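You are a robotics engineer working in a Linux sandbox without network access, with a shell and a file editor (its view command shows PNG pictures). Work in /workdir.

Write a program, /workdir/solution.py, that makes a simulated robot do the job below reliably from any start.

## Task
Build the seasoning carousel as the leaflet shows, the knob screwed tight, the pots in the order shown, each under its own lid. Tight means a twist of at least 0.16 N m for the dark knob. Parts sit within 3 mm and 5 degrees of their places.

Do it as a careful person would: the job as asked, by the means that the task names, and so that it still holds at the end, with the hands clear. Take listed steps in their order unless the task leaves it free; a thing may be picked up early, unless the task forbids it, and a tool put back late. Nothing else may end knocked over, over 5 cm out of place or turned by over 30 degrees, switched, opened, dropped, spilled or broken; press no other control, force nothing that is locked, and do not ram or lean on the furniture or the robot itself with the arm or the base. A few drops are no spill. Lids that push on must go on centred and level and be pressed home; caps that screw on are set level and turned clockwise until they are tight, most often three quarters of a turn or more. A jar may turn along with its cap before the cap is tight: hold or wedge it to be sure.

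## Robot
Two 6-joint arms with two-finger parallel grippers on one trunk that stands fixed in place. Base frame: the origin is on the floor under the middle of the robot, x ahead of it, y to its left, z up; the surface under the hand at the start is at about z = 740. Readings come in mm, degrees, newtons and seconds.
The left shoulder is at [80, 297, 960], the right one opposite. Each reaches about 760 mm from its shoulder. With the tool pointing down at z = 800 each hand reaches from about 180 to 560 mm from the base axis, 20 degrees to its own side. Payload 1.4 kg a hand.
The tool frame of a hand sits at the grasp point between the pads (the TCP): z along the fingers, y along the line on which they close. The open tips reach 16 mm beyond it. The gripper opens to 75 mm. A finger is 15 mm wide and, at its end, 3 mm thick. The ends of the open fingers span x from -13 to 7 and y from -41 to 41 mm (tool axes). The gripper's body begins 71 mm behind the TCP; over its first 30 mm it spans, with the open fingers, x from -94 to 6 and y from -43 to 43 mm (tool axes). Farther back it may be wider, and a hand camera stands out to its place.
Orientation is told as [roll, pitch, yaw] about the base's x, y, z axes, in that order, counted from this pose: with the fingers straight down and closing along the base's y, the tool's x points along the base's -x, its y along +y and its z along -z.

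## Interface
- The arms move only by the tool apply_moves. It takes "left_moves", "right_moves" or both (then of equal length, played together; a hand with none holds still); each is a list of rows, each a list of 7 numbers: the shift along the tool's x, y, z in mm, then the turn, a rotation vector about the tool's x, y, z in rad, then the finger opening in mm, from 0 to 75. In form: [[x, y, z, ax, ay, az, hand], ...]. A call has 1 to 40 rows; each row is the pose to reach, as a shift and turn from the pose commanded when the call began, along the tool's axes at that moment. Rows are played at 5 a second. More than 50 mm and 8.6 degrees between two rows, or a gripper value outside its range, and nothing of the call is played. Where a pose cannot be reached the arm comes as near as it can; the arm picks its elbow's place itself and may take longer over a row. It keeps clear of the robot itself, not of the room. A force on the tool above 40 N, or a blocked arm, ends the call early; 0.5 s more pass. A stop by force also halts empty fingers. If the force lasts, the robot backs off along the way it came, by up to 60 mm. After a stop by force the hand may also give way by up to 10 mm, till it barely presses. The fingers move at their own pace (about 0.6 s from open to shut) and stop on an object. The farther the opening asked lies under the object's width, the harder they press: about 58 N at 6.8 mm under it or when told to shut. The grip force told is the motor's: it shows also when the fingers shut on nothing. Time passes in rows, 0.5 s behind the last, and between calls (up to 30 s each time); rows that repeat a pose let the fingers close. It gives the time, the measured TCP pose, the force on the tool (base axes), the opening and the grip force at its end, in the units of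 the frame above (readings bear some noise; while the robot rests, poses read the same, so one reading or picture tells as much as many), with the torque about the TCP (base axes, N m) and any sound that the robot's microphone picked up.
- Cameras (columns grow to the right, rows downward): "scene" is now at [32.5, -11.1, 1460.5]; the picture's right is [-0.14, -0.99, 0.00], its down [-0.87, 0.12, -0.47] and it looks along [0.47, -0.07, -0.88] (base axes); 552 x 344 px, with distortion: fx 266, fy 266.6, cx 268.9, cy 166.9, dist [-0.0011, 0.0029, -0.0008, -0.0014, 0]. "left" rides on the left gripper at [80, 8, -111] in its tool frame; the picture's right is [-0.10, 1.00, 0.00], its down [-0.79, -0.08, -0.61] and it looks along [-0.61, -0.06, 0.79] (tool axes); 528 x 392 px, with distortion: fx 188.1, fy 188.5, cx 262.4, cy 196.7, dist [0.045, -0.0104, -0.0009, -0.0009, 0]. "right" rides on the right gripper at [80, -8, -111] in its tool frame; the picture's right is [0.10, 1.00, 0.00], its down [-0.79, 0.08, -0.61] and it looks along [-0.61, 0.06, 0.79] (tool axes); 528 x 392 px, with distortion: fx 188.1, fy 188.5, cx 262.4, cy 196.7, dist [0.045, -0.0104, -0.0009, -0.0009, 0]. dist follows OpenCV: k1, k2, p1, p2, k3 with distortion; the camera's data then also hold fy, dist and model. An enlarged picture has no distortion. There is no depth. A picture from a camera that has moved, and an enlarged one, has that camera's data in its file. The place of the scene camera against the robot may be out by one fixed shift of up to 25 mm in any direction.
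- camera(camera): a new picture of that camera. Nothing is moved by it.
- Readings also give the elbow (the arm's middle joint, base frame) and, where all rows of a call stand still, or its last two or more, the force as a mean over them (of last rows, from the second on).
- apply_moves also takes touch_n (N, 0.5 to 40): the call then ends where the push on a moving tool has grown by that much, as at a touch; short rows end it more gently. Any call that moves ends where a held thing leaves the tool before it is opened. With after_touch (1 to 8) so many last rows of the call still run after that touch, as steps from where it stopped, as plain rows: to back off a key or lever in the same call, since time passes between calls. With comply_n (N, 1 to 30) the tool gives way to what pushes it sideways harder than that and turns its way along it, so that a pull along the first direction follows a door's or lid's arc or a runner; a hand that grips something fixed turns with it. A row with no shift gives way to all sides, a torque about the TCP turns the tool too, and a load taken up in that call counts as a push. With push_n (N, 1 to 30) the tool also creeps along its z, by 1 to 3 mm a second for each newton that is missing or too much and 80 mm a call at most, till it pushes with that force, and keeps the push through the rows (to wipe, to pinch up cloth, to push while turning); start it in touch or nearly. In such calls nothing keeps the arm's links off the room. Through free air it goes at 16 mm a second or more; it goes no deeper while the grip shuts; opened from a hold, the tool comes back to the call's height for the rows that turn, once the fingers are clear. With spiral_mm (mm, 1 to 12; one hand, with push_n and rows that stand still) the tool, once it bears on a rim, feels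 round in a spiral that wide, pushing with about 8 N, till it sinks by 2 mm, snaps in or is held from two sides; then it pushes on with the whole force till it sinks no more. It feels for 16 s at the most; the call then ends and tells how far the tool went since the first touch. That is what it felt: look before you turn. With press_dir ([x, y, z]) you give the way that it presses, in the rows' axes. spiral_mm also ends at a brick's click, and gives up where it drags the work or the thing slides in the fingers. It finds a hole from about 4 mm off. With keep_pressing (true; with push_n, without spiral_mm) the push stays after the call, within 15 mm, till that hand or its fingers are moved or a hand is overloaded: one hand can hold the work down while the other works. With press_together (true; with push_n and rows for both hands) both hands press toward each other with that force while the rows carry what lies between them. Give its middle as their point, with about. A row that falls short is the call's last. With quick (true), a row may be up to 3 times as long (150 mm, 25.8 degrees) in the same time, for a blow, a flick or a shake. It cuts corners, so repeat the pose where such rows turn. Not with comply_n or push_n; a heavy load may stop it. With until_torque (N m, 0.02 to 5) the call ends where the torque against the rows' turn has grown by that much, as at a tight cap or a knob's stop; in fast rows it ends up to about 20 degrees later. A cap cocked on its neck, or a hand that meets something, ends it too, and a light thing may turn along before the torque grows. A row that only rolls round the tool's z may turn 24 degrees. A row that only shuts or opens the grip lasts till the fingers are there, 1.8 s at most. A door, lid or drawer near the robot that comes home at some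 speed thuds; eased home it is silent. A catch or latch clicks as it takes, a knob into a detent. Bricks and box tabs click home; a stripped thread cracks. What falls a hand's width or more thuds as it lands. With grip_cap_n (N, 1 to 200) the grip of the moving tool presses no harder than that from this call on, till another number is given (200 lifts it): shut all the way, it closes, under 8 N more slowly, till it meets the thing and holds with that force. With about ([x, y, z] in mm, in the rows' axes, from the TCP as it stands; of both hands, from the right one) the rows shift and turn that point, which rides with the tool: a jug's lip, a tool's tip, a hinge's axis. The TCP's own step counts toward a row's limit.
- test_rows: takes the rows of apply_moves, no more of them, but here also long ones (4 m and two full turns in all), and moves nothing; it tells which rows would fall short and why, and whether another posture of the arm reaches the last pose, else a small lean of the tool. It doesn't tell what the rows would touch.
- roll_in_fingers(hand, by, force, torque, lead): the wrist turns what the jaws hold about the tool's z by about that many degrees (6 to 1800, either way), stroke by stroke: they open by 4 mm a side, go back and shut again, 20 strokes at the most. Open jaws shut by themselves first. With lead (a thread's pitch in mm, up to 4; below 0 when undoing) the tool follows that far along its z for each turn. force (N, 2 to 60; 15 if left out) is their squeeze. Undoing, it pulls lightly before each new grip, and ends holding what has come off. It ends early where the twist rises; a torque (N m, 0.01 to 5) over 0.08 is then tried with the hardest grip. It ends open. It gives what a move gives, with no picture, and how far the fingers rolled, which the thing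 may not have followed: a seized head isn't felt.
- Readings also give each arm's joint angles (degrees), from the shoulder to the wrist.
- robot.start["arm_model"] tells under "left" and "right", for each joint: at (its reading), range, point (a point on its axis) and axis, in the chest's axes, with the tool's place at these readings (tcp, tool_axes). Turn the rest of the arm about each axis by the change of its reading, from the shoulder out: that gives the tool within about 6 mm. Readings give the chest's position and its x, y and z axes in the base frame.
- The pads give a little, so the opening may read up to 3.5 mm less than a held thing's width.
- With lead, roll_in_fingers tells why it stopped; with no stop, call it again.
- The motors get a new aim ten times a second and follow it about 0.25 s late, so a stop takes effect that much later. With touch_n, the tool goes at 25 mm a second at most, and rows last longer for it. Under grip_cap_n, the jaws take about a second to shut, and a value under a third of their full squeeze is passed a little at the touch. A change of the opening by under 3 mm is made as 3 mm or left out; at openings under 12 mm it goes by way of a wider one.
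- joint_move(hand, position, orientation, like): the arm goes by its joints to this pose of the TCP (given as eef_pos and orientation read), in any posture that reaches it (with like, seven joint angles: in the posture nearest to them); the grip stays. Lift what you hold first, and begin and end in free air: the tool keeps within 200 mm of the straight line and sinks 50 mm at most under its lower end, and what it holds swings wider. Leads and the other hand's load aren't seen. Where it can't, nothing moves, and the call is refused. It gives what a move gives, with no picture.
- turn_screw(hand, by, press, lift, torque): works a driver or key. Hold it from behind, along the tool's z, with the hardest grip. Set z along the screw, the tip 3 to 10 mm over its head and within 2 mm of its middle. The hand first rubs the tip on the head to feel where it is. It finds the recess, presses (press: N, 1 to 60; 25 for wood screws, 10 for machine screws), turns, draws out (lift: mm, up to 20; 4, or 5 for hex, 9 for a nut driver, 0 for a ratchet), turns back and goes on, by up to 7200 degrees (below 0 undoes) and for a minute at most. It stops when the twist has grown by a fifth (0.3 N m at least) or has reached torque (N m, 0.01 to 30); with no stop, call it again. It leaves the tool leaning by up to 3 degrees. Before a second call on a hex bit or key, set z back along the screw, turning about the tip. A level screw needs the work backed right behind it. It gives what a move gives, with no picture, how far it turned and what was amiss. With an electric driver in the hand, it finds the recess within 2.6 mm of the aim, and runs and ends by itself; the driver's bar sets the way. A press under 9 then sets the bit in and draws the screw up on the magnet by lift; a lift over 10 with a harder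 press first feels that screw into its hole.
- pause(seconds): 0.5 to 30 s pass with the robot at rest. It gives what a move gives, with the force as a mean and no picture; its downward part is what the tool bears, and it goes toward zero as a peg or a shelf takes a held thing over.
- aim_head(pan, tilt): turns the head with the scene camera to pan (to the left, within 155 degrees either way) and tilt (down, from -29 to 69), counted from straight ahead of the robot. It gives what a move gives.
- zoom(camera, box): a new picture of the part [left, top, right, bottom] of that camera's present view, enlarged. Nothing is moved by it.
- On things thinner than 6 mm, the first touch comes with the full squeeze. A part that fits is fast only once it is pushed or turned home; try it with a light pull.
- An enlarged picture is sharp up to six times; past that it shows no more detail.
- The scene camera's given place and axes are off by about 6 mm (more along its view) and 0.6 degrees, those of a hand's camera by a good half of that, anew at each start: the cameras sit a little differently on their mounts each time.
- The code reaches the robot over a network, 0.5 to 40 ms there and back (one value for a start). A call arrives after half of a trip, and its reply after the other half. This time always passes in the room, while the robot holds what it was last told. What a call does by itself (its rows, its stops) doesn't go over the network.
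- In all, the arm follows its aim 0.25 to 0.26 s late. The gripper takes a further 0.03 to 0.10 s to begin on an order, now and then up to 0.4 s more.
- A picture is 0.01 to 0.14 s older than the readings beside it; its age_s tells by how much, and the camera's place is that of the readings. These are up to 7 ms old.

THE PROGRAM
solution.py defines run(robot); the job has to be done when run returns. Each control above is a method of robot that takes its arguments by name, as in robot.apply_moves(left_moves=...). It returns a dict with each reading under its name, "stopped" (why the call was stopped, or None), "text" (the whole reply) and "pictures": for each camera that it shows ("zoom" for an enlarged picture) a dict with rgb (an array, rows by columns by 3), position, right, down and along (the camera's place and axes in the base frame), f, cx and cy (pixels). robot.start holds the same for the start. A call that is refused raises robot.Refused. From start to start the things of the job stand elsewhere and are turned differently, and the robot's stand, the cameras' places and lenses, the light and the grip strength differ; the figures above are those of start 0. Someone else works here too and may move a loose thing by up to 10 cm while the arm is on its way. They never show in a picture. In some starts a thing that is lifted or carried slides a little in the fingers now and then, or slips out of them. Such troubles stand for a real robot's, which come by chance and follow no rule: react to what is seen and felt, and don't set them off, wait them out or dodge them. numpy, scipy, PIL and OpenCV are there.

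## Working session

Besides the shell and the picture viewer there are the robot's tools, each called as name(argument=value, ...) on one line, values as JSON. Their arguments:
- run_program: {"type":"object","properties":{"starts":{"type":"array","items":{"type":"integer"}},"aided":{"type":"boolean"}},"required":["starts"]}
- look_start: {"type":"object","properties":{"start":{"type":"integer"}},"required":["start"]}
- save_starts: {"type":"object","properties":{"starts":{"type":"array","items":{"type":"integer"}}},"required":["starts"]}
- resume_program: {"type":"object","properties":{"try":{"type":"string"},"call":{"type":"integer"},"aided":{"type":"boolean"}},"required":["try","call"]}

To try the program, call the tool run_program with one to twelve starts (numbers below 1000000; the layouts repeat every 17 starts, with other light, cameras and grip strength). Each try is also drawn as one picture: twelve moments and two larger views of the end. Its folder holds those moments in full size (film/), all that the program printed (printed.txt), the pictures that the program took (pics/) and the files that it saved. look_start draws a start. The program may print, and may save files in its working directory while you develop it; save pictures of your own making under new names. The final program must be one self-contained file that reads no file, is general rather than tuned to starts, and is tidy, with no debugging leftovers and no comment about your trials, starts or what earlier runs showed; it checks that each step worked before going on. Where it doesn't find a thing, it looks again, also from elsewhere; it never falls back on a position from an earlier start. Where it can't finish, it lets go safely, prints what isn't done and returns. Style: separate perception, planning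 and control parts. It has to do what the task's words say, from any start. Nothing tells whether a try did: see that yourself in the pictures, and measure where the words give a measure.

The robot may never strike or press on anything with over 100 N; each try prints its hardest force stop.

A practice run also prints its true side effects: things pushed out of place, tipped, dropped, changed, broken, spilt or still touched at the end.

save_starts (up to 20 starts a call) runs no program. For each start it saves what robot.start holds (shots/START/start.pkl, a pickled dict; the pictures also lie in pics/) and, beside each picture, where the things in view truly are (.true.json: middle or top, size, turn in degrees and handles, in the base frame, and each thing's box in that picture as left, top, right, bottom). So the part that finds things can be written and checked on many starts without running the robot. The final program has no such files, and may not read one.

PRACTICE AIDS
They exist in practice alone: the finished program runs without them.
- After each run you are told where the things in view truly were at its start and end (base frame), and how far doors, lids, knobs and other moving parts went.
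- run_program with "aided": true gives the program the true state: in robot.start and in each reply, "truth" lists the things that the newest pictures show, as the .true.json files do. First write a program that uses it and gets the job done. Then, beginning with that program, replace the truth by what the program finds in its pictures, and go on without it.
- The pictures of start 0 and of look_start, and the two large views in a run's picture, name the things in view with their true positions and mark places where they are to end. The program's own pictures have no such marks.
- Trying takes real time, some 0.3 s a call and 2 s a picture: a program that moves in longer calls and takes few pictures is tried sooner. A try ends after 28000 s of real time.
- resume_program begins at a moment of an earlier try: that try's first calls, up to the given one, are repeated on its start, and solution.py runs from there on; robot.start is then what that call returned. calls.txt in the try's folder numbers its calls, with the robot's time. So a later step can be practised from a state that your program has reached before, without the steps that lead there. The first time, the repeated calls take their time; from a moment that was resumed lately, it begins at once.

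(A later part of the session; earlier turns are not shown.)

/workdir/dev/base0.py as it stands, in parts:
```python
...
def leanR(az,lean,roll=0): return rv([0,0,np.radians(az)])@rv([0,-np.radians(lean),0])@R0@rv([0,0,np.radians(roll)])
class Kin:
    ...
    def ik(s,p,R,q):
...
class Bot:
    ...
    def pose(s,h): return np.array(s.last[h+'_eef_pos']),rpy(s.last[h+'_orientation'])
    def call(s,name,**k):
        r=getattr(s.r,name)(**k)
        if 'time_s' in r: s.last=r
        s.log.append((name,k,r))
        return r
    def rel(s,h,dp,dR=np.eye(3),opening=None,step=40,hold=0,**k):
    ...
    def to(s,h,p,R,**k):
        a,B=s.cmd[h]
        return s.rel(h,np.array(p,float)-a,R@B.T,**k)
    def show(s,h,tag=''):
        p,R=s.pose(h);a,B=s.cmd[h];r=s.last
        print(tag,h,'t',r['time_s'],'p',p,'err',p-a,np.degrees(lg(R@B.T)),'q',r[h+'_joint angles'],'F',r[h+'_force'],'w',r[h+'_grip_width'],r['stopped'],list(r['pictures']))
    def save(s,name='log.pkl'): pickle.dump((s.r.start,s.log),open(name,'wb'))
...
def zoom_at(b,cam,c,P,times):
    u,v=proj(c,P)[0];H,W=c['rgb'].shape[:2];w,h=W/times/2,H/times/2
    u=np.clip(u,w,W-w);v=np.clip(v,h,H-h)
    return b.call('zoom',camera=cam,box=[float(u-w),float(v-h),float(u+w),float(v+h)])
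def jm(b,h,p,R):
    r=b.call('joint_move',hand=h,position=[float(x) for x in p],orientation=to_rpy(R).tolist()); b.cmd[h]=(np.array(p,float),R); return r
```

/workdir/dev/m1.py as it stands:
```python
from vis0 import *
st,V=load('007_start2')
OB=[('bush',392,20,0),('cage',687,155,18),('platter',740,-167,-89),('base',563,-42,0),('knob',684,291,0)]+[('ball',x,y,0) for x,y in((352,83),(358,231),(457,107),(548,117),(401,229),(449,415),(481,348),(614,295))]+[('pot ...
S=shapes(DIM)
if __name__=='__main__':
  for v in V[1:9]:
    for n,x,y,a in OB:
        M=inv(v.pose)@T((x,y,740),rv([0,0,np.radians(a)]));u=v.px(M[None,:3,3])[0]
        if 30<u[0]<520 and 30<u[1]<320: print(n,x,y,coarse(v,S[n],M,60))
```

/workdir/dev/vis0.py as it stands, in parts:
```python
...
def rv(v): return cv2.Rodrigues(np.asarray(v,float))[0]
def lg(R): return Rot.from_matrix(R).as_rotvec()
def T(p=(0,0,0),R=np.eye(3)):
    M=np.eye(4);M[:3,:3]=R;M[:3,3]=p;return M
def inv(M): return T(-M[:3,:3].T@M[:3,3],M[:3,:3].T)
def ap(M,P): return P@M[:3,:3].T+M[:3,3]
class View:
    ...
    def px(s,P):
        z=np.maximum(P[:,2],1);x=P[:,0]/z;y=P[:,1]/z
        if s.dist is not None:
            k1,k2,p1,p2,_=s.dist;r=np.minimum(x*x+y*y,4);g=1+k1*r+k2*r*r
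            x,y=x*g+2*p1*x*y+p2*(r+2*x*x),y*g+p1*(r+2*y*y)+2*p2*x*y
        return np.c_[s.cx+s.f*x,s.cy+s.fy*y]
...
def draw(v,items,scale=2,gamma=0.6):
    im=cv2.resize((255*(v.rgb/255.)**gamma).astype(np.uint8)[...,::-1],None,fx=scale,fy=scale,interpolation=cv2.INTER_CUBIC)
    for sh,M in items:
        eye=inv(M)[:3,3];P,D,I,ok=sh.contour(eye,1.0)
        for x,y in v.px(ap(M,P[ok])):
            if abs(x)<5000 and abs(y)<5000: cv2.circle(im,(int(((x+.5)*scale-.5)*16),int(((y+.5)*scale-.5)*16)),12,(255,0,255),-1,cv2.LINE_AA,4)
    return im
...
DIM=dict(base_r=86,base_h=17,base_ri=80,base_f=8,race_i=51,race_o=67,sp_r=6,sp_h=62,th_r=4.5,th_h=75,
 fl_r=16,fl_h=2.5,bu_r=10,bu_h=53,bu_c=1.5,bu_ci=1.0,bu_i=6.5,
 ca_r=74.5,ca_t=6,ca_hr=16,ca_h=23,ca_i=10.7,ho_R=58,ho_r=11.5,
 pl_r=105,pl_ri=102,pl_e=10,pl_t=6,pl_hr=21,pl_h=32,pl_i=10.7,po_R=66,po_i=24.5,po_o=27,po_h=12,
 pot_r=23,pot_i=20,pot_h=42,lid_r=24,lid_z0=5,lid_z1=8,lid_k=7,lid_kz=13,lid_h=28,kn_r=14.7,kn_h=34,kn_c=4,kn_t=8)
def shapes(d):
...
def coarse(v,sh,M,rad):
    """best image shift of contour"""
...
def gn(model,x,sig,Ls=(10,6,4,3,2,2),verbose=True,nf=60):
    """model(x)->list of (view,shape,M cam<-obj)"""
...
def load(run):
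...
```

View /workdir/pics/a.png

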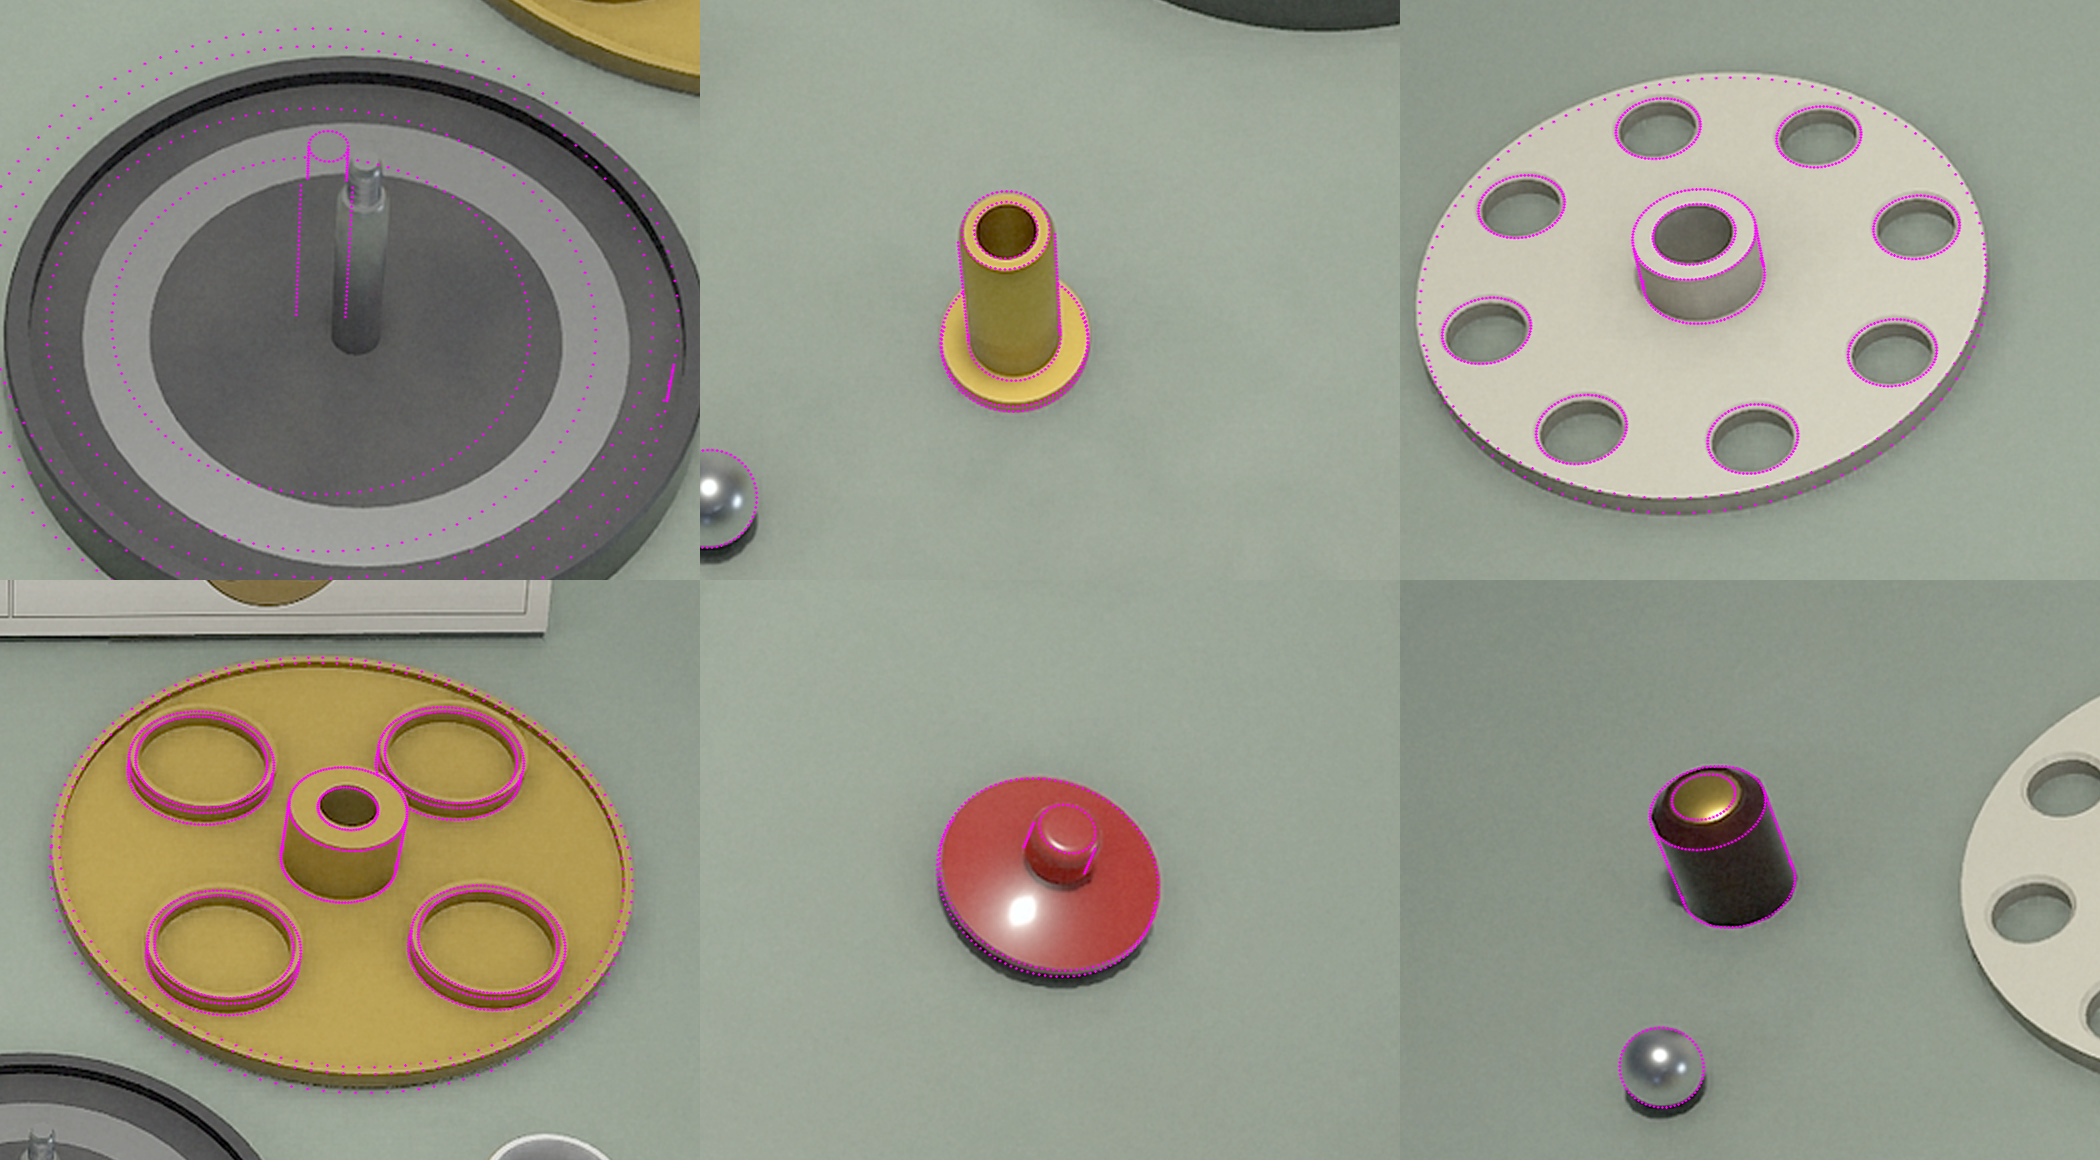

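```bash
cd /workdir; cat > dev/m3.py <<'EOF'
from m1 import *
import sys
OB[3]=('base',551.5,-50,0)
def rpy(o): return Rot.from_euler('xyz',o,degrees=True).as_matrix()@np.diag([-1.,1,-1])
def gmask(v,hand):
    m=np.zeros((v.h,v.w),np.uint8)
    P=np.array([(212,155),(212,250),(310,250),(310,168),(318,165),(415,262),(370,300),(360,392),(160,392),(140,320),(92,265),(200,158)])
    if hand=='left': P=np.c_[522-P[:,0],P[:,1]]
    cv2.fillPoly(m,[P],1); return cv2.dilate(m,np.ones((13,13)))>0
class Multi:
    def __init__(s,items): s.items=items
    def contour(s,eye,step,nf=None):
        o=[]
        for sh,M in s.items:
            P,D,I,ok=sh.contour(ap(inv(M),eye),step,nf);o.append((ap(M,P),D@M[:3,:3].T,I,ok))
        return [np.concatenate(x) for x in zip(*o)]
def world(S): return [(S[n],T((x,y,740),rv([0,0,np.radians(a)]))) for n,x,y,a in OB]
def localize(v,S):
    W=Multi(world(S));best=None
    for roll in np.radians(np.arange(-6,6.1,1.5)):
        C=v.pose@T(R=rv([0,0,roll]))
        s,q=coarse(v,W,inv(C),28)
        if best is None or q>best[0]: best=(q,roll,s)
    q,roll,s=best
    C0=v.pose@T(R=rv([0,0,roll])@rv([s[1]/v.f*.85,-s[0]/v.f*.85,0]))
    m=lambda x:[(v,sh,inv(C0@T(x[:3],rv(x[3:])))@M) for sh,M in world(S)]
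    x,sd,inl=gn(m,np.zeros(6),np.array([20,20,20,.05,.05,.05]),Ls=(14,10,8,6,4,3,2,2),verbose=False,nf=24)
    return C0@T(x[:3],rv(x[3:])),inl
if __name__=='__main__':
  for run in sys.argv[1:]:
    st,V=load(run);out=[];ims=[]
    for v in V:
        if v.kind not in('left','right') or abs(v.read[v.kind+'_orientation'][1])>50: continue
        v.mask=gmask(v,v.kind);C,inl=localize(v,S)
        h=v.kind;tool=T(v.read[h+'_eef_pos'],rpy(v.read[h+'_orientation']))
        true=C@inv(v.pose)@tool;E=inv(tool)@true
        print(h,np.round(v.read[h+'_joint angles']),'inl %.2f'%inl,'dp',(true-tool)[:3,3].round(1),'w',np.degrees(lg(true[:3,:3]@tool[:3,:3].T)).round(1),'tool',E[:3,3].round(1),np.degrees(lg(E[:3,:3])).round(1))
        out.append((h,v.read[h+'_joint angles'],tool,v.pose,C,inl))
        ims.append(draw(v,[(sh,inv(C)@M) for sh,M in world(S)],1))
    pickle.dump(out,open(f'dev/loc_{run}.pkl','wb'))
    cv2.imwrite(f'pics/loc_{run}.png',np.vstack([np.hstack(ims[i:i+3]) for i in (0,3)]))
EOF
time python3 dev/m3.py 007_start2 008_start2 008_start19
```

```text
right [23. 42.  0. 77. 36. 87. -7.] inl 0.69 dp [6.4 2.4 6.6] w [ 0.2 -1.5 -2. ] tool [-8.9 -1.2 -3. ] [ 1.4 -1.4  1.6]
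right [ 41.  29.   0. 112.   3.  87.  -3.] inl 0.64 dp [2.7 3.2 5.6] w [ 0.7 -1.5 -1.8] tool [-6.6  0.3 -2.2] [ 1.5 -1.6  1.2]
right [ 14.  21.   0. 132.  -8.  90.  -1.] inl 0.73 dp [5.1 2.2 8.5] w [ 0.5 -1.6 -1.8] tool [-9.4  0.7 -3.8] [ 1.  -1.7  1.5]
right [11. 60.  0. 58. 14. 89. -1.] inl 0.70 dp [ 3.2  2.8 10.8] w [ 0.7 -1.2 -1.5] tool [-10.6   2.1  -4.4] [ 0.8 -1.3  1.4]
left [-1. 51.  0. 76. 13. 89. -1.] inl 0.65 dp [ -1.5   1.3 -12.3] w [ 2.9  5.4 -1.2] tool [9.1 1.3 8.5] [-1.4  5.4  2.8]
left [13. 55.  0. 69. 14. 90.  1.] inl 0.52 dp [  0.3   4.8 -15.4] w [ 3.6  4.4 -2.1] tool [10.8  4.7 11. ] [-0.5  5.   3.3]
right [ -1.  29.   0.  92.  49.  88. -17.] inl 0.73 dp [7.6 0.1 3. ] w [-0.4 -1.9 -2. ] tool [-7.8 -2.2 -1.6] [ 1.3 -1.6  1.9]
right [22. 49.  0. 53. 52. 96. 15.] inl 0.82 dp [7.6 1.4 6.3] w [ 0.2 -1.7 -2.1] tool [-9.7  0.7 -2.2] [ 0.9 -1.7  1.8]
right [10. 24.  0. 99. 53. 91. -3.] inl 0.77 dp [8.6 3.  1.4] w [-0.6 -2.1 -1.8] tool [-9.1  0.9 -0.6] [ 1.2 -1.9  1.7]
right [38. 19.  0. 98. 47. 90. 32.] inl 0.74 dp [7.2 2.3 2.3] w [ 0.2 -2.  -2. ] tool [-7.7  1.6 -0.2] [ 0.5 -2.3  1.6]
right [36. 44.  0. 61. 54. 86. 16.] inl 0.76 dp [6.9 5.2 4.9] w [-0.1 -1.3 -1.9] tool [-9.4  2.9 -1.4] [ 1.1 -1.4  1.4]
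right [ 31.  -6.   0. 132.  33.  94.  30.] inl 0.78 dp [7.4 2.2 5.2] w [ 0.4 -1.9 -1.7] tool [-8.7  2.7 -1.9] [ 0.2 -2.1  1.5]
right [30. 45.  0. 55. 62. 90. 14.] inl 0.76 dp [6.6 5.6 5.4] w [ 0.  -1.7 -2. ] tool [-9.2  3.8 -2.4] [ 1.  -1.8  1.7]
right [  7.   6.   0. 114.  52.  90.   8.] inl 0.81 dp [8.3 0.3 2. ] w [-0.6 -2.1 -1.8] tool [-8.5  0.5 -1. ] [ 0.8 -2.2  1.7]
right [ 48.  18.   0.  99.  33.  84. -12.] inl 0.73 dp [4.  6.5 3.5] w [ 0.9 -1.3 -2.3] tool [-8.4 -0.3  0.8] [ 1.7 -1.4  1.6]
right [ 49.  28.   0.  88.  34.  87. -18.] inl 0.82 dp [2.3 7.9 5.1] w [ 0.7 -1.1 -2.1] tool [-9.6  0.6 -0.5] [ 1.7 -0.9  1.6]
right [ 22.  16.   0. 101.  58.  88. -14.] inl 0.69 dp [8.2 8.6 3.2] w [-0.6 -1.2 -1.7] tool [-11.9   2.2  -2. ] [ 1.3 -0.6  1.6]
right [19. 60.  0. 31. 65. 95. 37.] inl 0.73 dp [5.9 1.2 4.9] w [ 0.  -1.9 -2. ] tool [-6.5  3.7 -2. ] [ 0.1 -2.2  1.7]
right [ 4. 39.  0. 72. 44. 95. -8.] inl 0.75 dp [6.1 3.3 4.9] w [ 0.1 -2.1 -2. ] tool [-8.1  1.6 -2. ] [ 1.2 -1.7  2. ]
right [ 24.  -5.   0. 131.  31.  88. -11.] inl 0.73 dp [6.6 4.4 6.6] w [ 0.2 -1.7 -2.2] tool [-9.8 -0.3 -3.1] [ 1.6 -1.5  1.7]
left [10. 56.  0. 33. 69. 87. 12.] inl 0.24 dp [-21.6 -14.6 -17.9] w [9.8 3.7 1.8] tool [ 26.9 -12.6  10.6] [-9.9  3.6  1.4]
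left [34. 58.  0. 38. 59. 88.  1.] inl 0.68 dp [  2.3  14.9 -11.4] w [ 5.3  2.9 -2.4] tool [10.2 14.   7.3] [-1.6  5.5  3.2]
left [ 4. 30.  0. 82. 52. 89.  3.] inl 0.63 dp [-2.7  2.9 -6. ] w [ 3.1  4.  -2.7] tool [4.3 3.1 5. ] [-2.2  4.1  3.3]
left [48. 26.  0. 95. 48. 89. -9.] inl 0.53 dp [ 6.8 20.4 -7.9] w [ 4.8 -0.2 -3. ] tool [14.8 16.8  5.2] [-2.1  3.9  3.5]
left [18. 56.  0. 48. 68. 89. 19.] inl 0.67 dp [ 0.1 11.  -5.4] w [ 3.5  4.1 -3.5] tool [ 0.3 11.2  4.8] [-3.1  4.2  3.7]
left [  6.  23.   0. 100.  40.  91.  26.] inl 0.67 dp [ 2.8  3.1 -1.4] w [ 2.9  5.5 -2.5] tool [-3.2  2.1  2.2] [-3.8  4.5  3.2]
left [ 39.  19.   0. 107.  41.  93. -15.] inl 0.50 dp [ 5.  20.  -7.6] w [ 4.1  0.7 -3.1] tool [14.6 15.2  6.3] [-1.1  3.3  3.8]
left [ 14.  34.   0.  78.  54.  90. -29.] inl 0.73 dp [ 1.4  5.  -4.8] w [ 3.1  3.8 -3. ] tool [3.5 4.  4.6] [1.1 4.5 3.4]
left [ -6.  -4.   0. 124.  38.  88.   2.] inl 0.56 dp [-2.8 -5.  -4.5] w [ 3.2  3.6 -2.3] tool [ 4.8 -4.5  3.1] [-2.6  3.3  3.3]
left [ 23.  11.   0. 125.  11.  89.  11.] inl 0.73 dp [  4.6  13.6 -12.9] w [ 4.9  3.4 -1.9] tool [ 5.2 15.8  9.8] [-2.5  4.7  3.3]
left [ 10.  19.   0. 109.  38.  89.  -0.] inl 0.67 dp [ 1.2  5.5 -4.3] w [ 3.3  3.8 -2.9] tool [0.9 5.7 4.1] [-1.8  4.4  3.4]
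left [ 46.  11.   0. 114.  29.  89.  -8.] inl 0.70 dp [  9.6  19.5 -13.1] w [ 5.6  1.2 -2.4] tool [15.4 18.5  8.1] [-1.   5.1  3.4]
left [ 6. 41.  0. 68. 43. 86.  7.] inl 0.63 dp [ -0.9   5.1 -10.7] w [ 2.6  3.9 -2.5] tool [5.6 6.4 8.3] [-1.3  4.3  2.9]
left [ -2.  -9.   0. 132.  39.  93.   3.] inl 0.58 dp [ 0.1  0.  -6.5] w [ 2.9  3.8 -2.8] tool [ 1.9 -0.2  6.3] [-2.2  3.4  3.8]
right [ -1.  29.   0.  92.  49.  88. -18.] inl 0.68 dp [-0.2  2.4  4. ] w [-0.3 -1.7 -1.6] tool [-1.3  2.3 -3.9] [ 1.  -1.5  1.4]
right [22. 49.  0. 53. 51. 96. 15.] inl 0.75 dp [-0.   4.3  5.7] w [ 0.4 -1.6 -1.5] tool [-2.9  4.4 -4.8] [ 0.4 -1.7  1.4]
right [ 10.  23.   0. 100.  52.  91.  -3.] inl 0.72 dp [0.9 5.6 3.2] w [-0.4 -1.9 -1.3] tool [-2.4  5.2 -3.1] [ 0.9 -1.7  1.3]
right [38. 18.  0. 98. 47. 90. 32.] inl 0.67 dp [-0.8  5.5  3.6] w [ 0.3 -2.1 -1.6] tool [-0.6  6.1 -2.7] [ 0.3 -2.4  1.2]
right [36. 44.  0. 61. 53. 87. 16.] inl 0.72 dp [-1.5  6.   5.6] w [ 0.4 -1.6 -1.4] tool [-2.5  6.9 -4. ] [ 0.6 -1.8  1. ]
right [ 31.  -6.   0. 132.  33.  94.  31.] inl 0.73 dp [-0.4  5.8  5.6] w [ 0.4 -1.9 -1.3] tool [-1.5  6.6 -4.5] [-0.  -2.1  1.1]
right [30. 45.  0. 55. 62. 90. 14.] inl 0.69 dp [-1.5  6.9  5.5] w [ 0.4 -1.7 -1.6] tool [-2.1  7.4 -4.5] [ 0.6 -1.9  1.3]
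right [  7.   6.   0. 114.  53.  89.   8.] inl 0.78 dp [1.4 4.7 3.4] w [-0.4 -2.1 -1.3] tool [-1.7  4.8 -3.1] [ 0.6 -2.1  1.2]
right [ 48.  18.   0.  99.  33.  84. -12.] inl 0.67 dp [-2.4  2.3  2.3] w [ 1.6 -1.1 -1.9] tool [-1.9  3.2 -1.6] [ 1.1 -1.9  1.6]
right [ 49.  28.   0.  88.  34.  86. -18.] inl 0.71 dp [-4.2  3.5  1.7] w [ 1.2 -1.3 -1.6] tool [-2.4  5.1 -1.2] [ 1.5 -1.4  1.2]
right [ 22.  16.   0. 101.  58.  88. -13.] inl 0.65 dp [0.2 7.5 6.1] w [ 0.1 -1.3 -1.5] tool [-5.1  6.  -5.6] [ 0.8 -1.1  1.4]
right [19. 59.  0. 34. 63. 95. 37.] inl 0.69 dp [0.1 6.9 5.5] w [ 0.1 -1.8 -1.4] tool [ 0.1  7.6 -4.6] [-0.1 -1.9  1.2]
right [ 4. 39.  0. 72. 44. 95. -8.] inl 0.67 dp [-2.6  6.2  4. ] w [ 0.  -2.1 -1.5] tool [-0.6  5.9 -5.1] [ 1.  -1.9  1.5]
right [ 24.  -5.   0. 132.  31.  88. -11.] inl 0.72 dp [-1.1  4.1  6.8] w [ 0.4 -1.6 -1.7] tool [-4.   3.7 -5.9] [ 1.2 -1.5  1.4]
left [10. 56.  0. 33. 69. 87. 12.] inl 0.25 dp [-27.1  -0.  -11.2] w [ 6.3  5.7 -0.8] tool [29.3  1.   0.8] [-5.8  5.9  2.3]
left [34. 58.  0. 38. 59. 88.  0.] inl 0.58 dp [-3.6 18.6 -9.2] w [ 4.8  1.9 -2. ] tool [15.8 13.7  2.5] [-1.9  4.3  3. ]
left [ 4. 30.  0. 82. 52. 89.  3.] inl 0.66 dp [-4.   3.1 -3.9] w [ 2.8  5.  -2.4] tool [4.9 3.2 2.6] [-2.   5.1  2.9]
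left [48. 25.  0. 95. 48. 89. -9.] inl 0.72 dp [ 8.9 21.5 -2.6] w [ 6.   1.9 -2.7] tool [13.4 19.2  0.1] [-1.1  6.   3. ]
left [18. 56.  0. 48. 69. 89. 19.] inl 0.65 dp [-3.5 10.7 -2. ] w [ 3.8  4.7 -3. ] tool [ 3.5 10.8  1. ] [-3.5  4.8  3.2]
left [  6.  23.   0. 100.  40.  91.  26.] inl 0.71 dp [-3.1  5.5 -2.5] w [ 2.8  5.5 -2.7] tool [1.5 6.5 1.5] [-3.8  4.5  3.3]
left [ 39.  18.   0. 107.  41.  93. -15.] inl 0.62 dp [ 5.7 19.8 -2.8] w [ 5.   2.5 -2.6] tool [13.1 16.1  1.7] [-0.3  5.1  3.3]
left [ 14.  34.   0.  78.  53.  90. -29.] inl 0.71 dp [-1.2  6.8 -1.2] w [ 3.3  4.  -2.6] tool [5.8 4.  0.4] [1.  4.9 3. ]
left [ -6.  -5.   0. 125.  38.  88.   2.] inl 0.54 dp [-6.8 -3.8 -3.6] w [ 3.   3.8 -2.2] tool [ 8.1 -2.8  0.8] [-2.5  3.5  3.2]
left [ 23.  11.   0. 125.  10.  89.  11.] inl 0.71 dp [  0.7  15.3 -10. ] w [ 4.9  4.  -1.7] tool [ 7.1 16.   5. ] [-2.6  5.3  2.9]
left [ 10.  18.   0. 109.  38.  89.   0.] inl 0.65 dp [-1.8  6.5 -0.7] w [ 3.3  4.4 -2.6] tool [ 3.   6.1 -0.2] [-1.8  5.   3. ]
left [ 46.  11.   0. 114.  29.  89.  -8.] inl 0.66 dp [ 7.1 22.1 -9.4] w [ 5.9  1.5 -2. ] tool [16.9 18.2  3.3] [-1.   5.6  3. ]
left [ 6. 41.  0. 68. 42. 86.  7.] inl 0.73 dp [-2.5  3.7 -7.4] w [ 3.3  5.2 -2.2] tool [5.6 4.4 4.9] [-2.   5.6  2.8]
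left [ -2. -10.   0. 132.  39.  93.   3.] inl 0.59 dp [-2.8 -1.2 -2.1] w [ 2.8  4.5 -2.4] tool [ 3.4 -1.   1.1] [-2.3  4.2  3.4]
real	2m6.352s
user	1m54.316s
sys	0m12.170s
```

```bash
cd /workdir; cat > dev/m4.py <<'EOF'
from m3 import *
import vis0
loc=pickle.load(open('dev/loc_007_start2.pkl','rb'))
cam=np.load('dev/cam007.npy')
groups=[(V[1:9],V[1].pose@T(cam[:3],rv(cam[3:])))]
for i,l in enumerate(loc):
    a,z=V[9+2*i],V[10+2*i];a.mask=gmask(a,l[0])
    yy,xx=np.mgrid[:z.h,:z.w];u=a.px(np.c_[(xx.ravel()-z.cx)/z.f*100,(yy.ravel()-z.cy)/z.f*100,100+0*xx.ravel()]).astype(int)
    z.mask=a.mask[np.clip(u[:,1],0,a.h-1),np.clip(u[:,0],0,a.w-1)].reshape(z.h,z.w)
    groups.append(([a,z],l[4]))
def inview(v,C,o):
    P=ap(inv(C),np.array([[o[1],o[2],750.]]));u=v.px(P)[0]
    return P[0,2]>30 and -30<u[0]<v.w+30 and -30<u[1]<v.h+30 and (v.f/P[0,2]>.45)
d=dict(DIM);cams=[g[1] for g in groups];off=np.zeros((len(OB),3))
def pose(i,o=0): n,a,b,y=OB[i];e=off[i]+o;return T((a+e[0],b+e[1],740),rv([0,0,np.radians(y+e[2])]))
pre=dict(base=('base_','race','sp_','th_'),bush=('fl_','bu_'),cage=('ca_','ho_'),platter=('pl_','po_'),pot=('pot_',),lid=('lid_',),knob=('kn_',))
for rnd,Ls in enumerate(((8,5,4,3),(4,3,2),(3,2,2),(2,2))):
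    S=shapes(d)
    for name in pre:
        if rnd==0 and name!='base': continue
        keys=[k for k in d if k.startswith(pre[name]) and k not in('fl_r','bu_h','ca_h','pl_h','pot_h','lid_h','kn_h')]
        ids=[i for i,o in enumerate(OB) if o[0]==name]
        pairs=[(v,C,i) for gi,((vs,_),C) in enumerate(zip(groups,cams)) for v in vs for i in ids if inview(v,C,OB[i]) and (rnd or gi==0)]
        def m(x):
            sh=shapes({**d,**dict(zip(keys,x[3:]))})[name]
            return [(v,sh,inv(C)@pose(i,x[:3])) for v,C,i in pairs]
        sg=np.r_[[5 if name=='base' else .3]*2,.5,[1.0]*len(keys)]
        x,sd,inl=gn(m,np.r_[0,0,0,[d[k] for k in keys]],sg,Ls=Ls,verbose=False,nf=40)
        d.update(zip(keys,x[3:]))
        if len(ids)==1: off[ids[0]]+=x[:3]
        if rnd==3: print(name,off[ids[0]],'inl %.2f'%inl,{k:round(float(d[k]),2) for k in keys})
    S=shapes(d)
    for gi,(vs,_) in enumerate(groups):
        C0=cams[gi];pairs=[(v,i) for v in vs for i in range(len(OB)) if inview(v,C0,OB[i])]
        m=lambda x:[(v,S[OB[i][0]],inv(C0@T(x[:3],rv(x[3:])))@pose(i)) for v,i in pairs]
        x,sd,inl=gn(m,np.zeros(6),np.array([5,5,5,.01,.01,.01]),Ls=Ls,verbose=False,nf=32)
        cams[gi]=C0@T(x[:3],rv(x[3:]))
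ims=[draw(g[0][1],[(S[OB[i][0]],inv(C)@pose(i)) for i in range(len(OB)) if inview(g[0][1],C,OB[i])],1.3,.5) for g,C in list(zip(groups,cams))[1:]]
cv2.imwrite('pics/a.png',np.vstack([np.hstack(ims[:3]),np.hstack(ims[3:6])]))
pickle.dump((d,cams,off),open('dev/dims007.pkl','wb'))
EOF
time python3 dev/m4.py
```

```text
base [ 3.67  0.03 -0.  ] inl 0.81 {'base_r': 84.77, 'base_h': 16.38, 'base_ri': 79.17, 'base_f': 12.03, 'race_i': 49.85, 'race_o': 65.96, 'sp_r': 5.98, 'sp_h': 62.0, 'th_r': 5.21, 'th_h': 69.58}
bush [-0.23 -0.18 -0.  ] inl 0.88 {'fl_h': 4.9, 'bu_r': 9.99, 'bu_c': 1.5, 'bu_ci': 1.19, 'bu_i': 6.3}
cage [-0.52  0.27  0.13] inl 0.79 {'ca_r': 74.9, 'ca_t': 5.58, 'ca_hr': 15.88, 'ca_i': 10.33, 'ho_R': 58.05, 'ho_r': 10.41}
platter [ 0.37 -0.   -0.33] inl 0.72 {'pl_r': 105.01, 'pl_ri': 102.05, 'pl_e': 9.12, 'pl_t': 5.78, 'pl_hr': 20.96, 'pl_i': 10.4, 'po_R': 66.09, 'po_i': 23.55, 'po_o': 27.09, 'po_h': 12.13}
pot [0. 0. 0.] inl 0.84 {'pot_r': 22.33, 'pot_i': 20.16}
lid [0. 0. 0.] inl 0.70 {'lid_r': 24.05, 'lid_z0': 6.66, 'lid_z1': 8.56, 'lid_k': 7.37, 'lid_kz': 13.0}
knob [-0.26 -0.22 -0.  ] inl 0.82 {'kn_r': 14.53, 'kn_c': 4.2, 'kn_t': 9.06}
real	0m8.315s
user	0m8.274s
sys	0m0.136s
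```

View /workdir/pics/a.png

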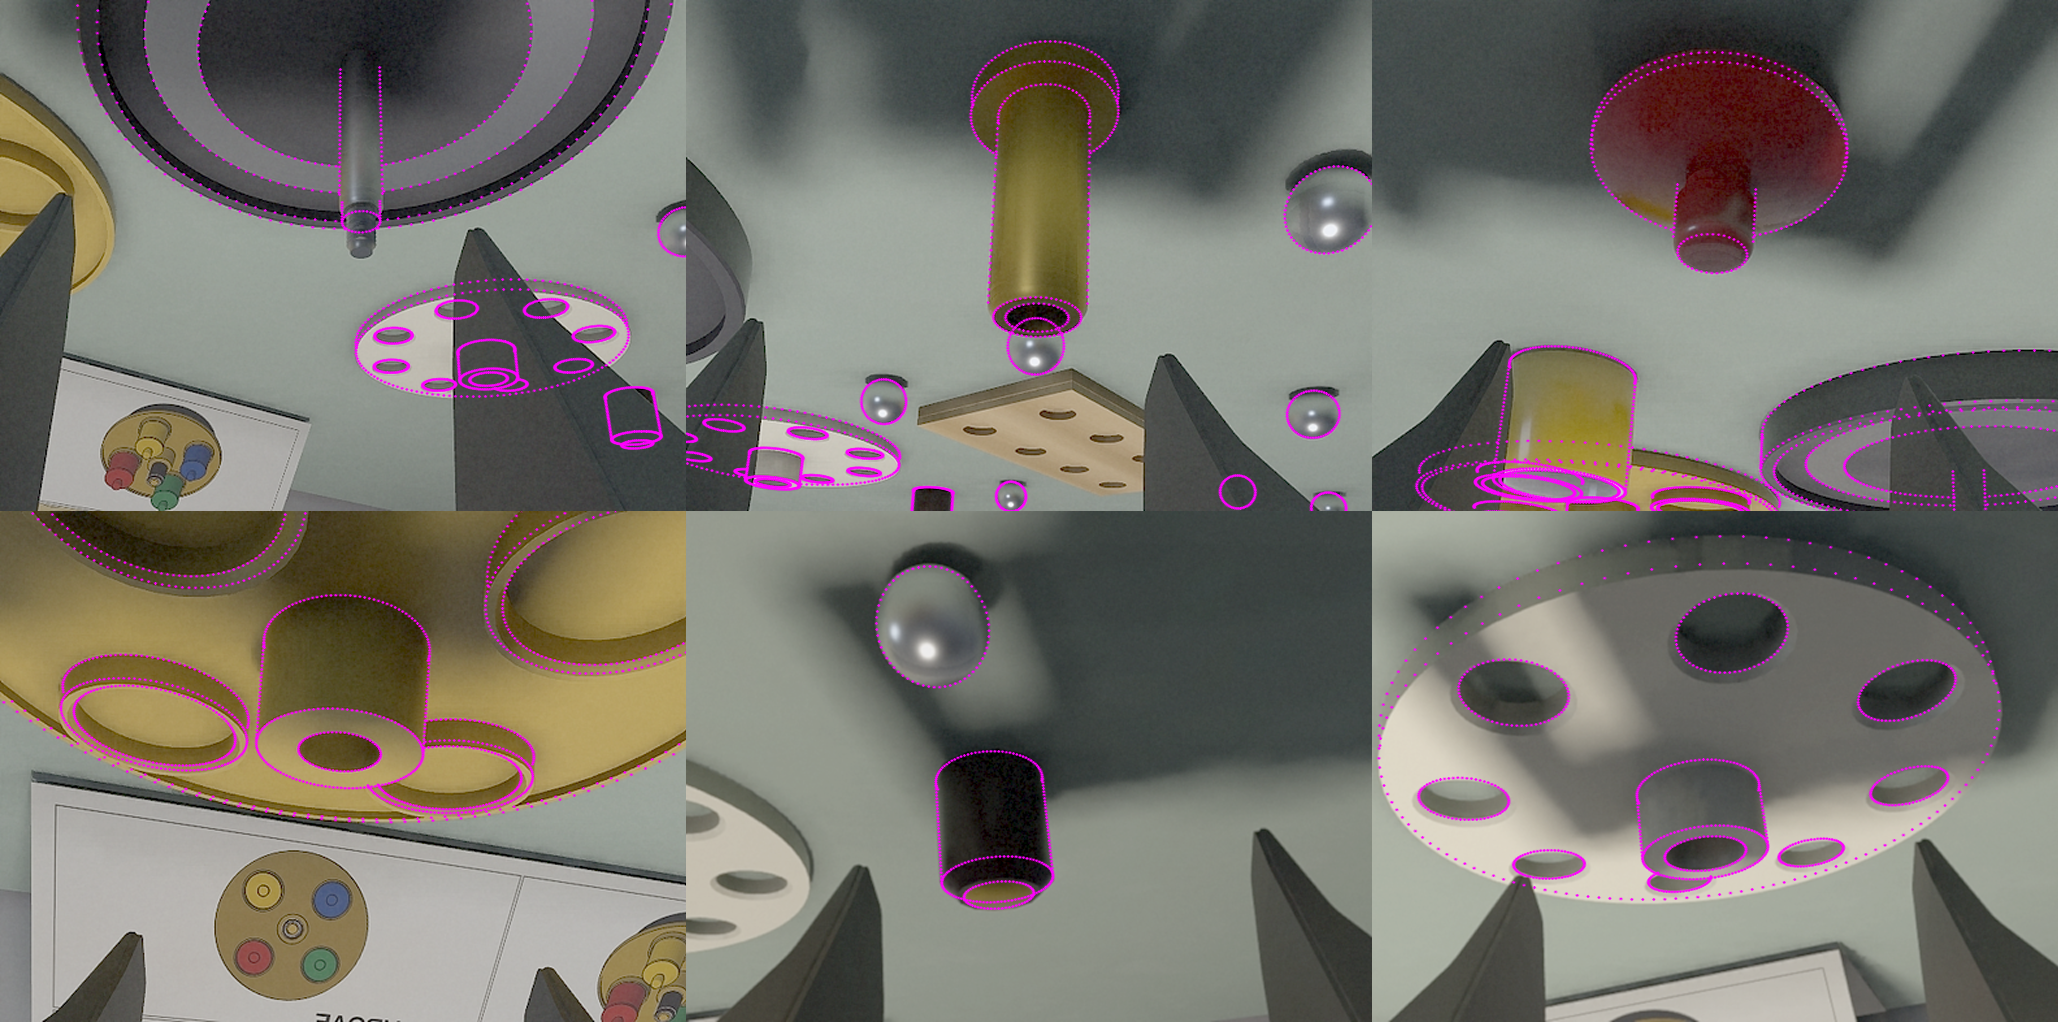

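```bash
cd /workdir
cat > dev/e5.py <<'EOF'
def run(robot):
    b=Bot(robot)
    b.call('aim_head',pan=0,tilt=50)
    c=b.call('camera',camera='scene')['pictures']['scene']
    h='right'
    K=Kin(robot.start['arm_model'][h],np.array([0,0,960.]))
    p=np.array([430.,-60,1000]);ray=p-c['position'];ray/=np.linalg.norm(ray)
    a=np.cross(ray,[0,0,1]);a/=np.linalg.norm(a);bb=np.cross(ray,a)
    def best(kind,sg):
        out=[]
        for t in np.radians(np.arange(0,360,10)):
            z=a*np.cos(t)+bb*np.sin(t)
            R=np.c_[np.cross(sg*ray,z),sg*ray,z] if kind=='y' else np.c_[sg*ray,np.cross(z,sg*ray),z]
            q,e=K.ik(p,R,np.radians([20,20,100,0,90,0]))
            if e<.1: out.append((np.min(np.minimum(q-K.rng[:,0],K.rng[:,1]-q)),t,R))
        return max(out,key=lambda x:x[0])[2] if out else None
    for kind,sg,w in (('y',1,75),('y',-1,20),('x',1,75),('x',-1,40)):
        R=best(kind,sg)
        if R is None: print('none',kind,sg);continue
        try: jm(b,h,p,R)
        except robot.Refused as e: print(e);continue
        b.rel(h,[0,0,0],opening=w,hold=4);b.show(h,kind)
        zoom_at(b,'scene',c,p-R[:,2]*90,2);zoom_at(b,'scene',c,p-R[:,2]*20,6)
    jm(b,h,[500,-110,900],leanR(22,22))
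    b.rel(h,[0,0,0],opening=75,hold=4)
    rng=np.random.default_rng(0)
    for k in range(24):
        d=rng.normal(size=3)*(0.05 if k<6 else 1.5 if k<14 else 6)
        b.to(h,np.array([500,-110,870])+d,leanR(22,22)@rv(rng.normal(size=3)*(0 if k<14 else .03)),hold=k%2*2)
        b.call('camera',camera=h)
    b.save()
EOF
cat dev/base0.py dev/e5.py > solution.py
```

```text
(no output)
```

run_program(starts=[2])

```text
start 2: the program ran to its end; ended at 40 s after 64 calls; force stops 0; side effects: none; picture: runs/009_start2/film.png
truly, at the start (base frame, mm): brass bush middle [392.0, 20.0, 766.0], turned 109.0 degrees; ball cage middle [687.0, 155.0, 752.0], turned 18.0 degrees; steel ball middle [352.0, 83.0, 750.0], turned -128.0 degrees; steel ball middle [358.0, 231.0, 750.0], turned -20.0 degrees; steel ball middle [457.0, 107.0, 750.0], turned 94.0 degrees; steel ball middle [548.0, 117.0, 750.0], turned 70.0 degrees; steel ball middle [401.0, 229.0, 750.0], turned 18.0 degrees; steel ball middle [449.0, 415.0, 750.0], turned 44.0 degrees; steel ball middle [481.0, 348.0, 750.0], turned 88.0 degrees; steel ball middle [614.0, 295.0, 750.0], turned -29.0 degrees; gold platter middle [740.0, -167.0, 756.0], turned -89.0 degrees; red pot middle [600.0, -344.0, 761.0], turned -26.0 degrees; red lid middle [425.0, -205.0, 754.0], turned 74.0 degrees; green pot middle [698.0, -484.0, 761.0], turned 169.0 degrees; green lid middle [546.0, -542.0, 754.0], turned -152.0 degrees; blue pot middle [340.0, -307.0, 761.0], turned 3.0 degrees
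truly, at the end (base frame, mm): brass bush middle [392.0, 20.0, 766.0], turned 109.0 degrees; ball cage middle [687.0, 155.0, 752.0], turned 18.0 degrees; steel ball middle [352.0, 83.0, 750.0], turned -128.0 degrees; steel ball middle [358.0, 231.0, 750.0], turned -20.0 degrees; steel ball middle [457.0, 107.0, 750.0], turned 94.0 degrees; steel ball middle [548.0, 117.0, 750.0], turned 70.0 degrees; steel ball middle [401.0, 229.0, 750.0], turned 18.0 degrees; steel ball middle [449.0, 415.0, 750.0], turned 44.0 degrees; steel ball middle [481.0, 348.0, 750.0], turned 88.0 degrees; steel ball middle [614.0, 295.0, 750.0], turned -29.0 degrees; gold platter middle [740.0, -167.0, 756.0], turned -89.0 degrees; red pot middle [600.0, -344.0, 761.0], turned -26.0 degrees; red lid middle [425.0, -205.0, 754.0], turned 74.0 degrees; green pot middle [698.0, -484.0, 761.0], turned 169.0 degrees; blue pot middle [340.0, -307.0, 761.0], turned 3.0 degrees; blue lid middle [492.0, -333.0, 754.0], turned -65.0 degrees
none y 1
y right t 5.5 p [ 431.7  -61.  1002.8] err [ 1.7 -1.   2.8] [-0.1 -0.4 -0.5] q [10.4, 23.4, 0.0, 123.1, -56.5, 20.0, 50.8] F [0.3, -0.7, 0.4] w 19.8 None []
x right t 9.6 p [432.  -60.9 995.1] err [ 2.  -0.9 -4.9] [-0.1  1.   0.1] q [13.9, 14.0, 0.0, 136.9, -60.3, 22.8, -38.3] F [0.7, 0.4, -0.6] w 74.5 None []
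x right t 13.2 p [ 428.   -58.4 1001.7] err [-2.   1.6  1.7] [-0.2 -0.6  0.2] q [10.4, 34.9, 0.0, 92.4, 37.4, 13.1, 68.1] F [-4.9, 2.2, 1.0] w 39.6 None []
```

```bash
cd /workdir; cat > dev/m5.py <<'EOF'
from m3 import *
st,V=load('009_start2')
d,cams,off=pickle.load(open('dev/dims007.pkl','rb'))
cam=np.load('dev/cam007.npy')
ims=[]
for k in range(3):
  for j in range(2):
    v=V[1+2*k+j];C=v.pose@T(cam[:3],rv(cam[3:]))
    tool=T(v.read['right_eef_pos'],rpy(v.read['right_orientation']))@T([-8,1,-2],rv(np.radians([.9,-1.7,1.6])))
    M=inv(C)@tool
    # rectify onto the tool plane through the TCP
    s=(1.9,6)[j];xs=(np.arange(620)-310)/s;zs=(np.arange(520)-(480,380)[j])/s
    A,Z=np.meshgrid(xs,zs);P=np.c_[A.ravel(),0*A.ravel(),Z.ravel()] if k==0 else np.c_[0*A.ravel(),A.ravel(),Z.ravel()]
    u=v.px(ap(M,P)).astype(np.float32)
    im=cv2.remap((255*(v.rgb/255.)**.5).astype(np.uint8),u[:,0].reshape(A.shape),u[:,1].reshape(A.shape),cv2.INTER_CUBIC)[...,::-1].copy()
    g=(20,10)[j]
    for a in range(-160,161,g):
        x=int(310+a*s)
        if 0<=x<620: im[::4,x]=(0,255,255) if a else (0,0,255);cv2.putText(im,str(a),(x-8,515),0,.33,(0,255,255))
    for a in range(-240,41,g):
        y=int((480,380)[j]+a*s)
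        if 0<=y<520: im[y,::4]=(0,255,255) if a else (0,0,255);cv2.putText(im,str(a),(0,y),0,.35,(0,255,255))
    ims.append(im)
cv2.imwrite('pics/a.png',np.vstack([np.hstack(ims[0::2]),np.hstack(ims[1::2])]))
EOF
python3 dev/m5.py
```

```text
(no output)
```

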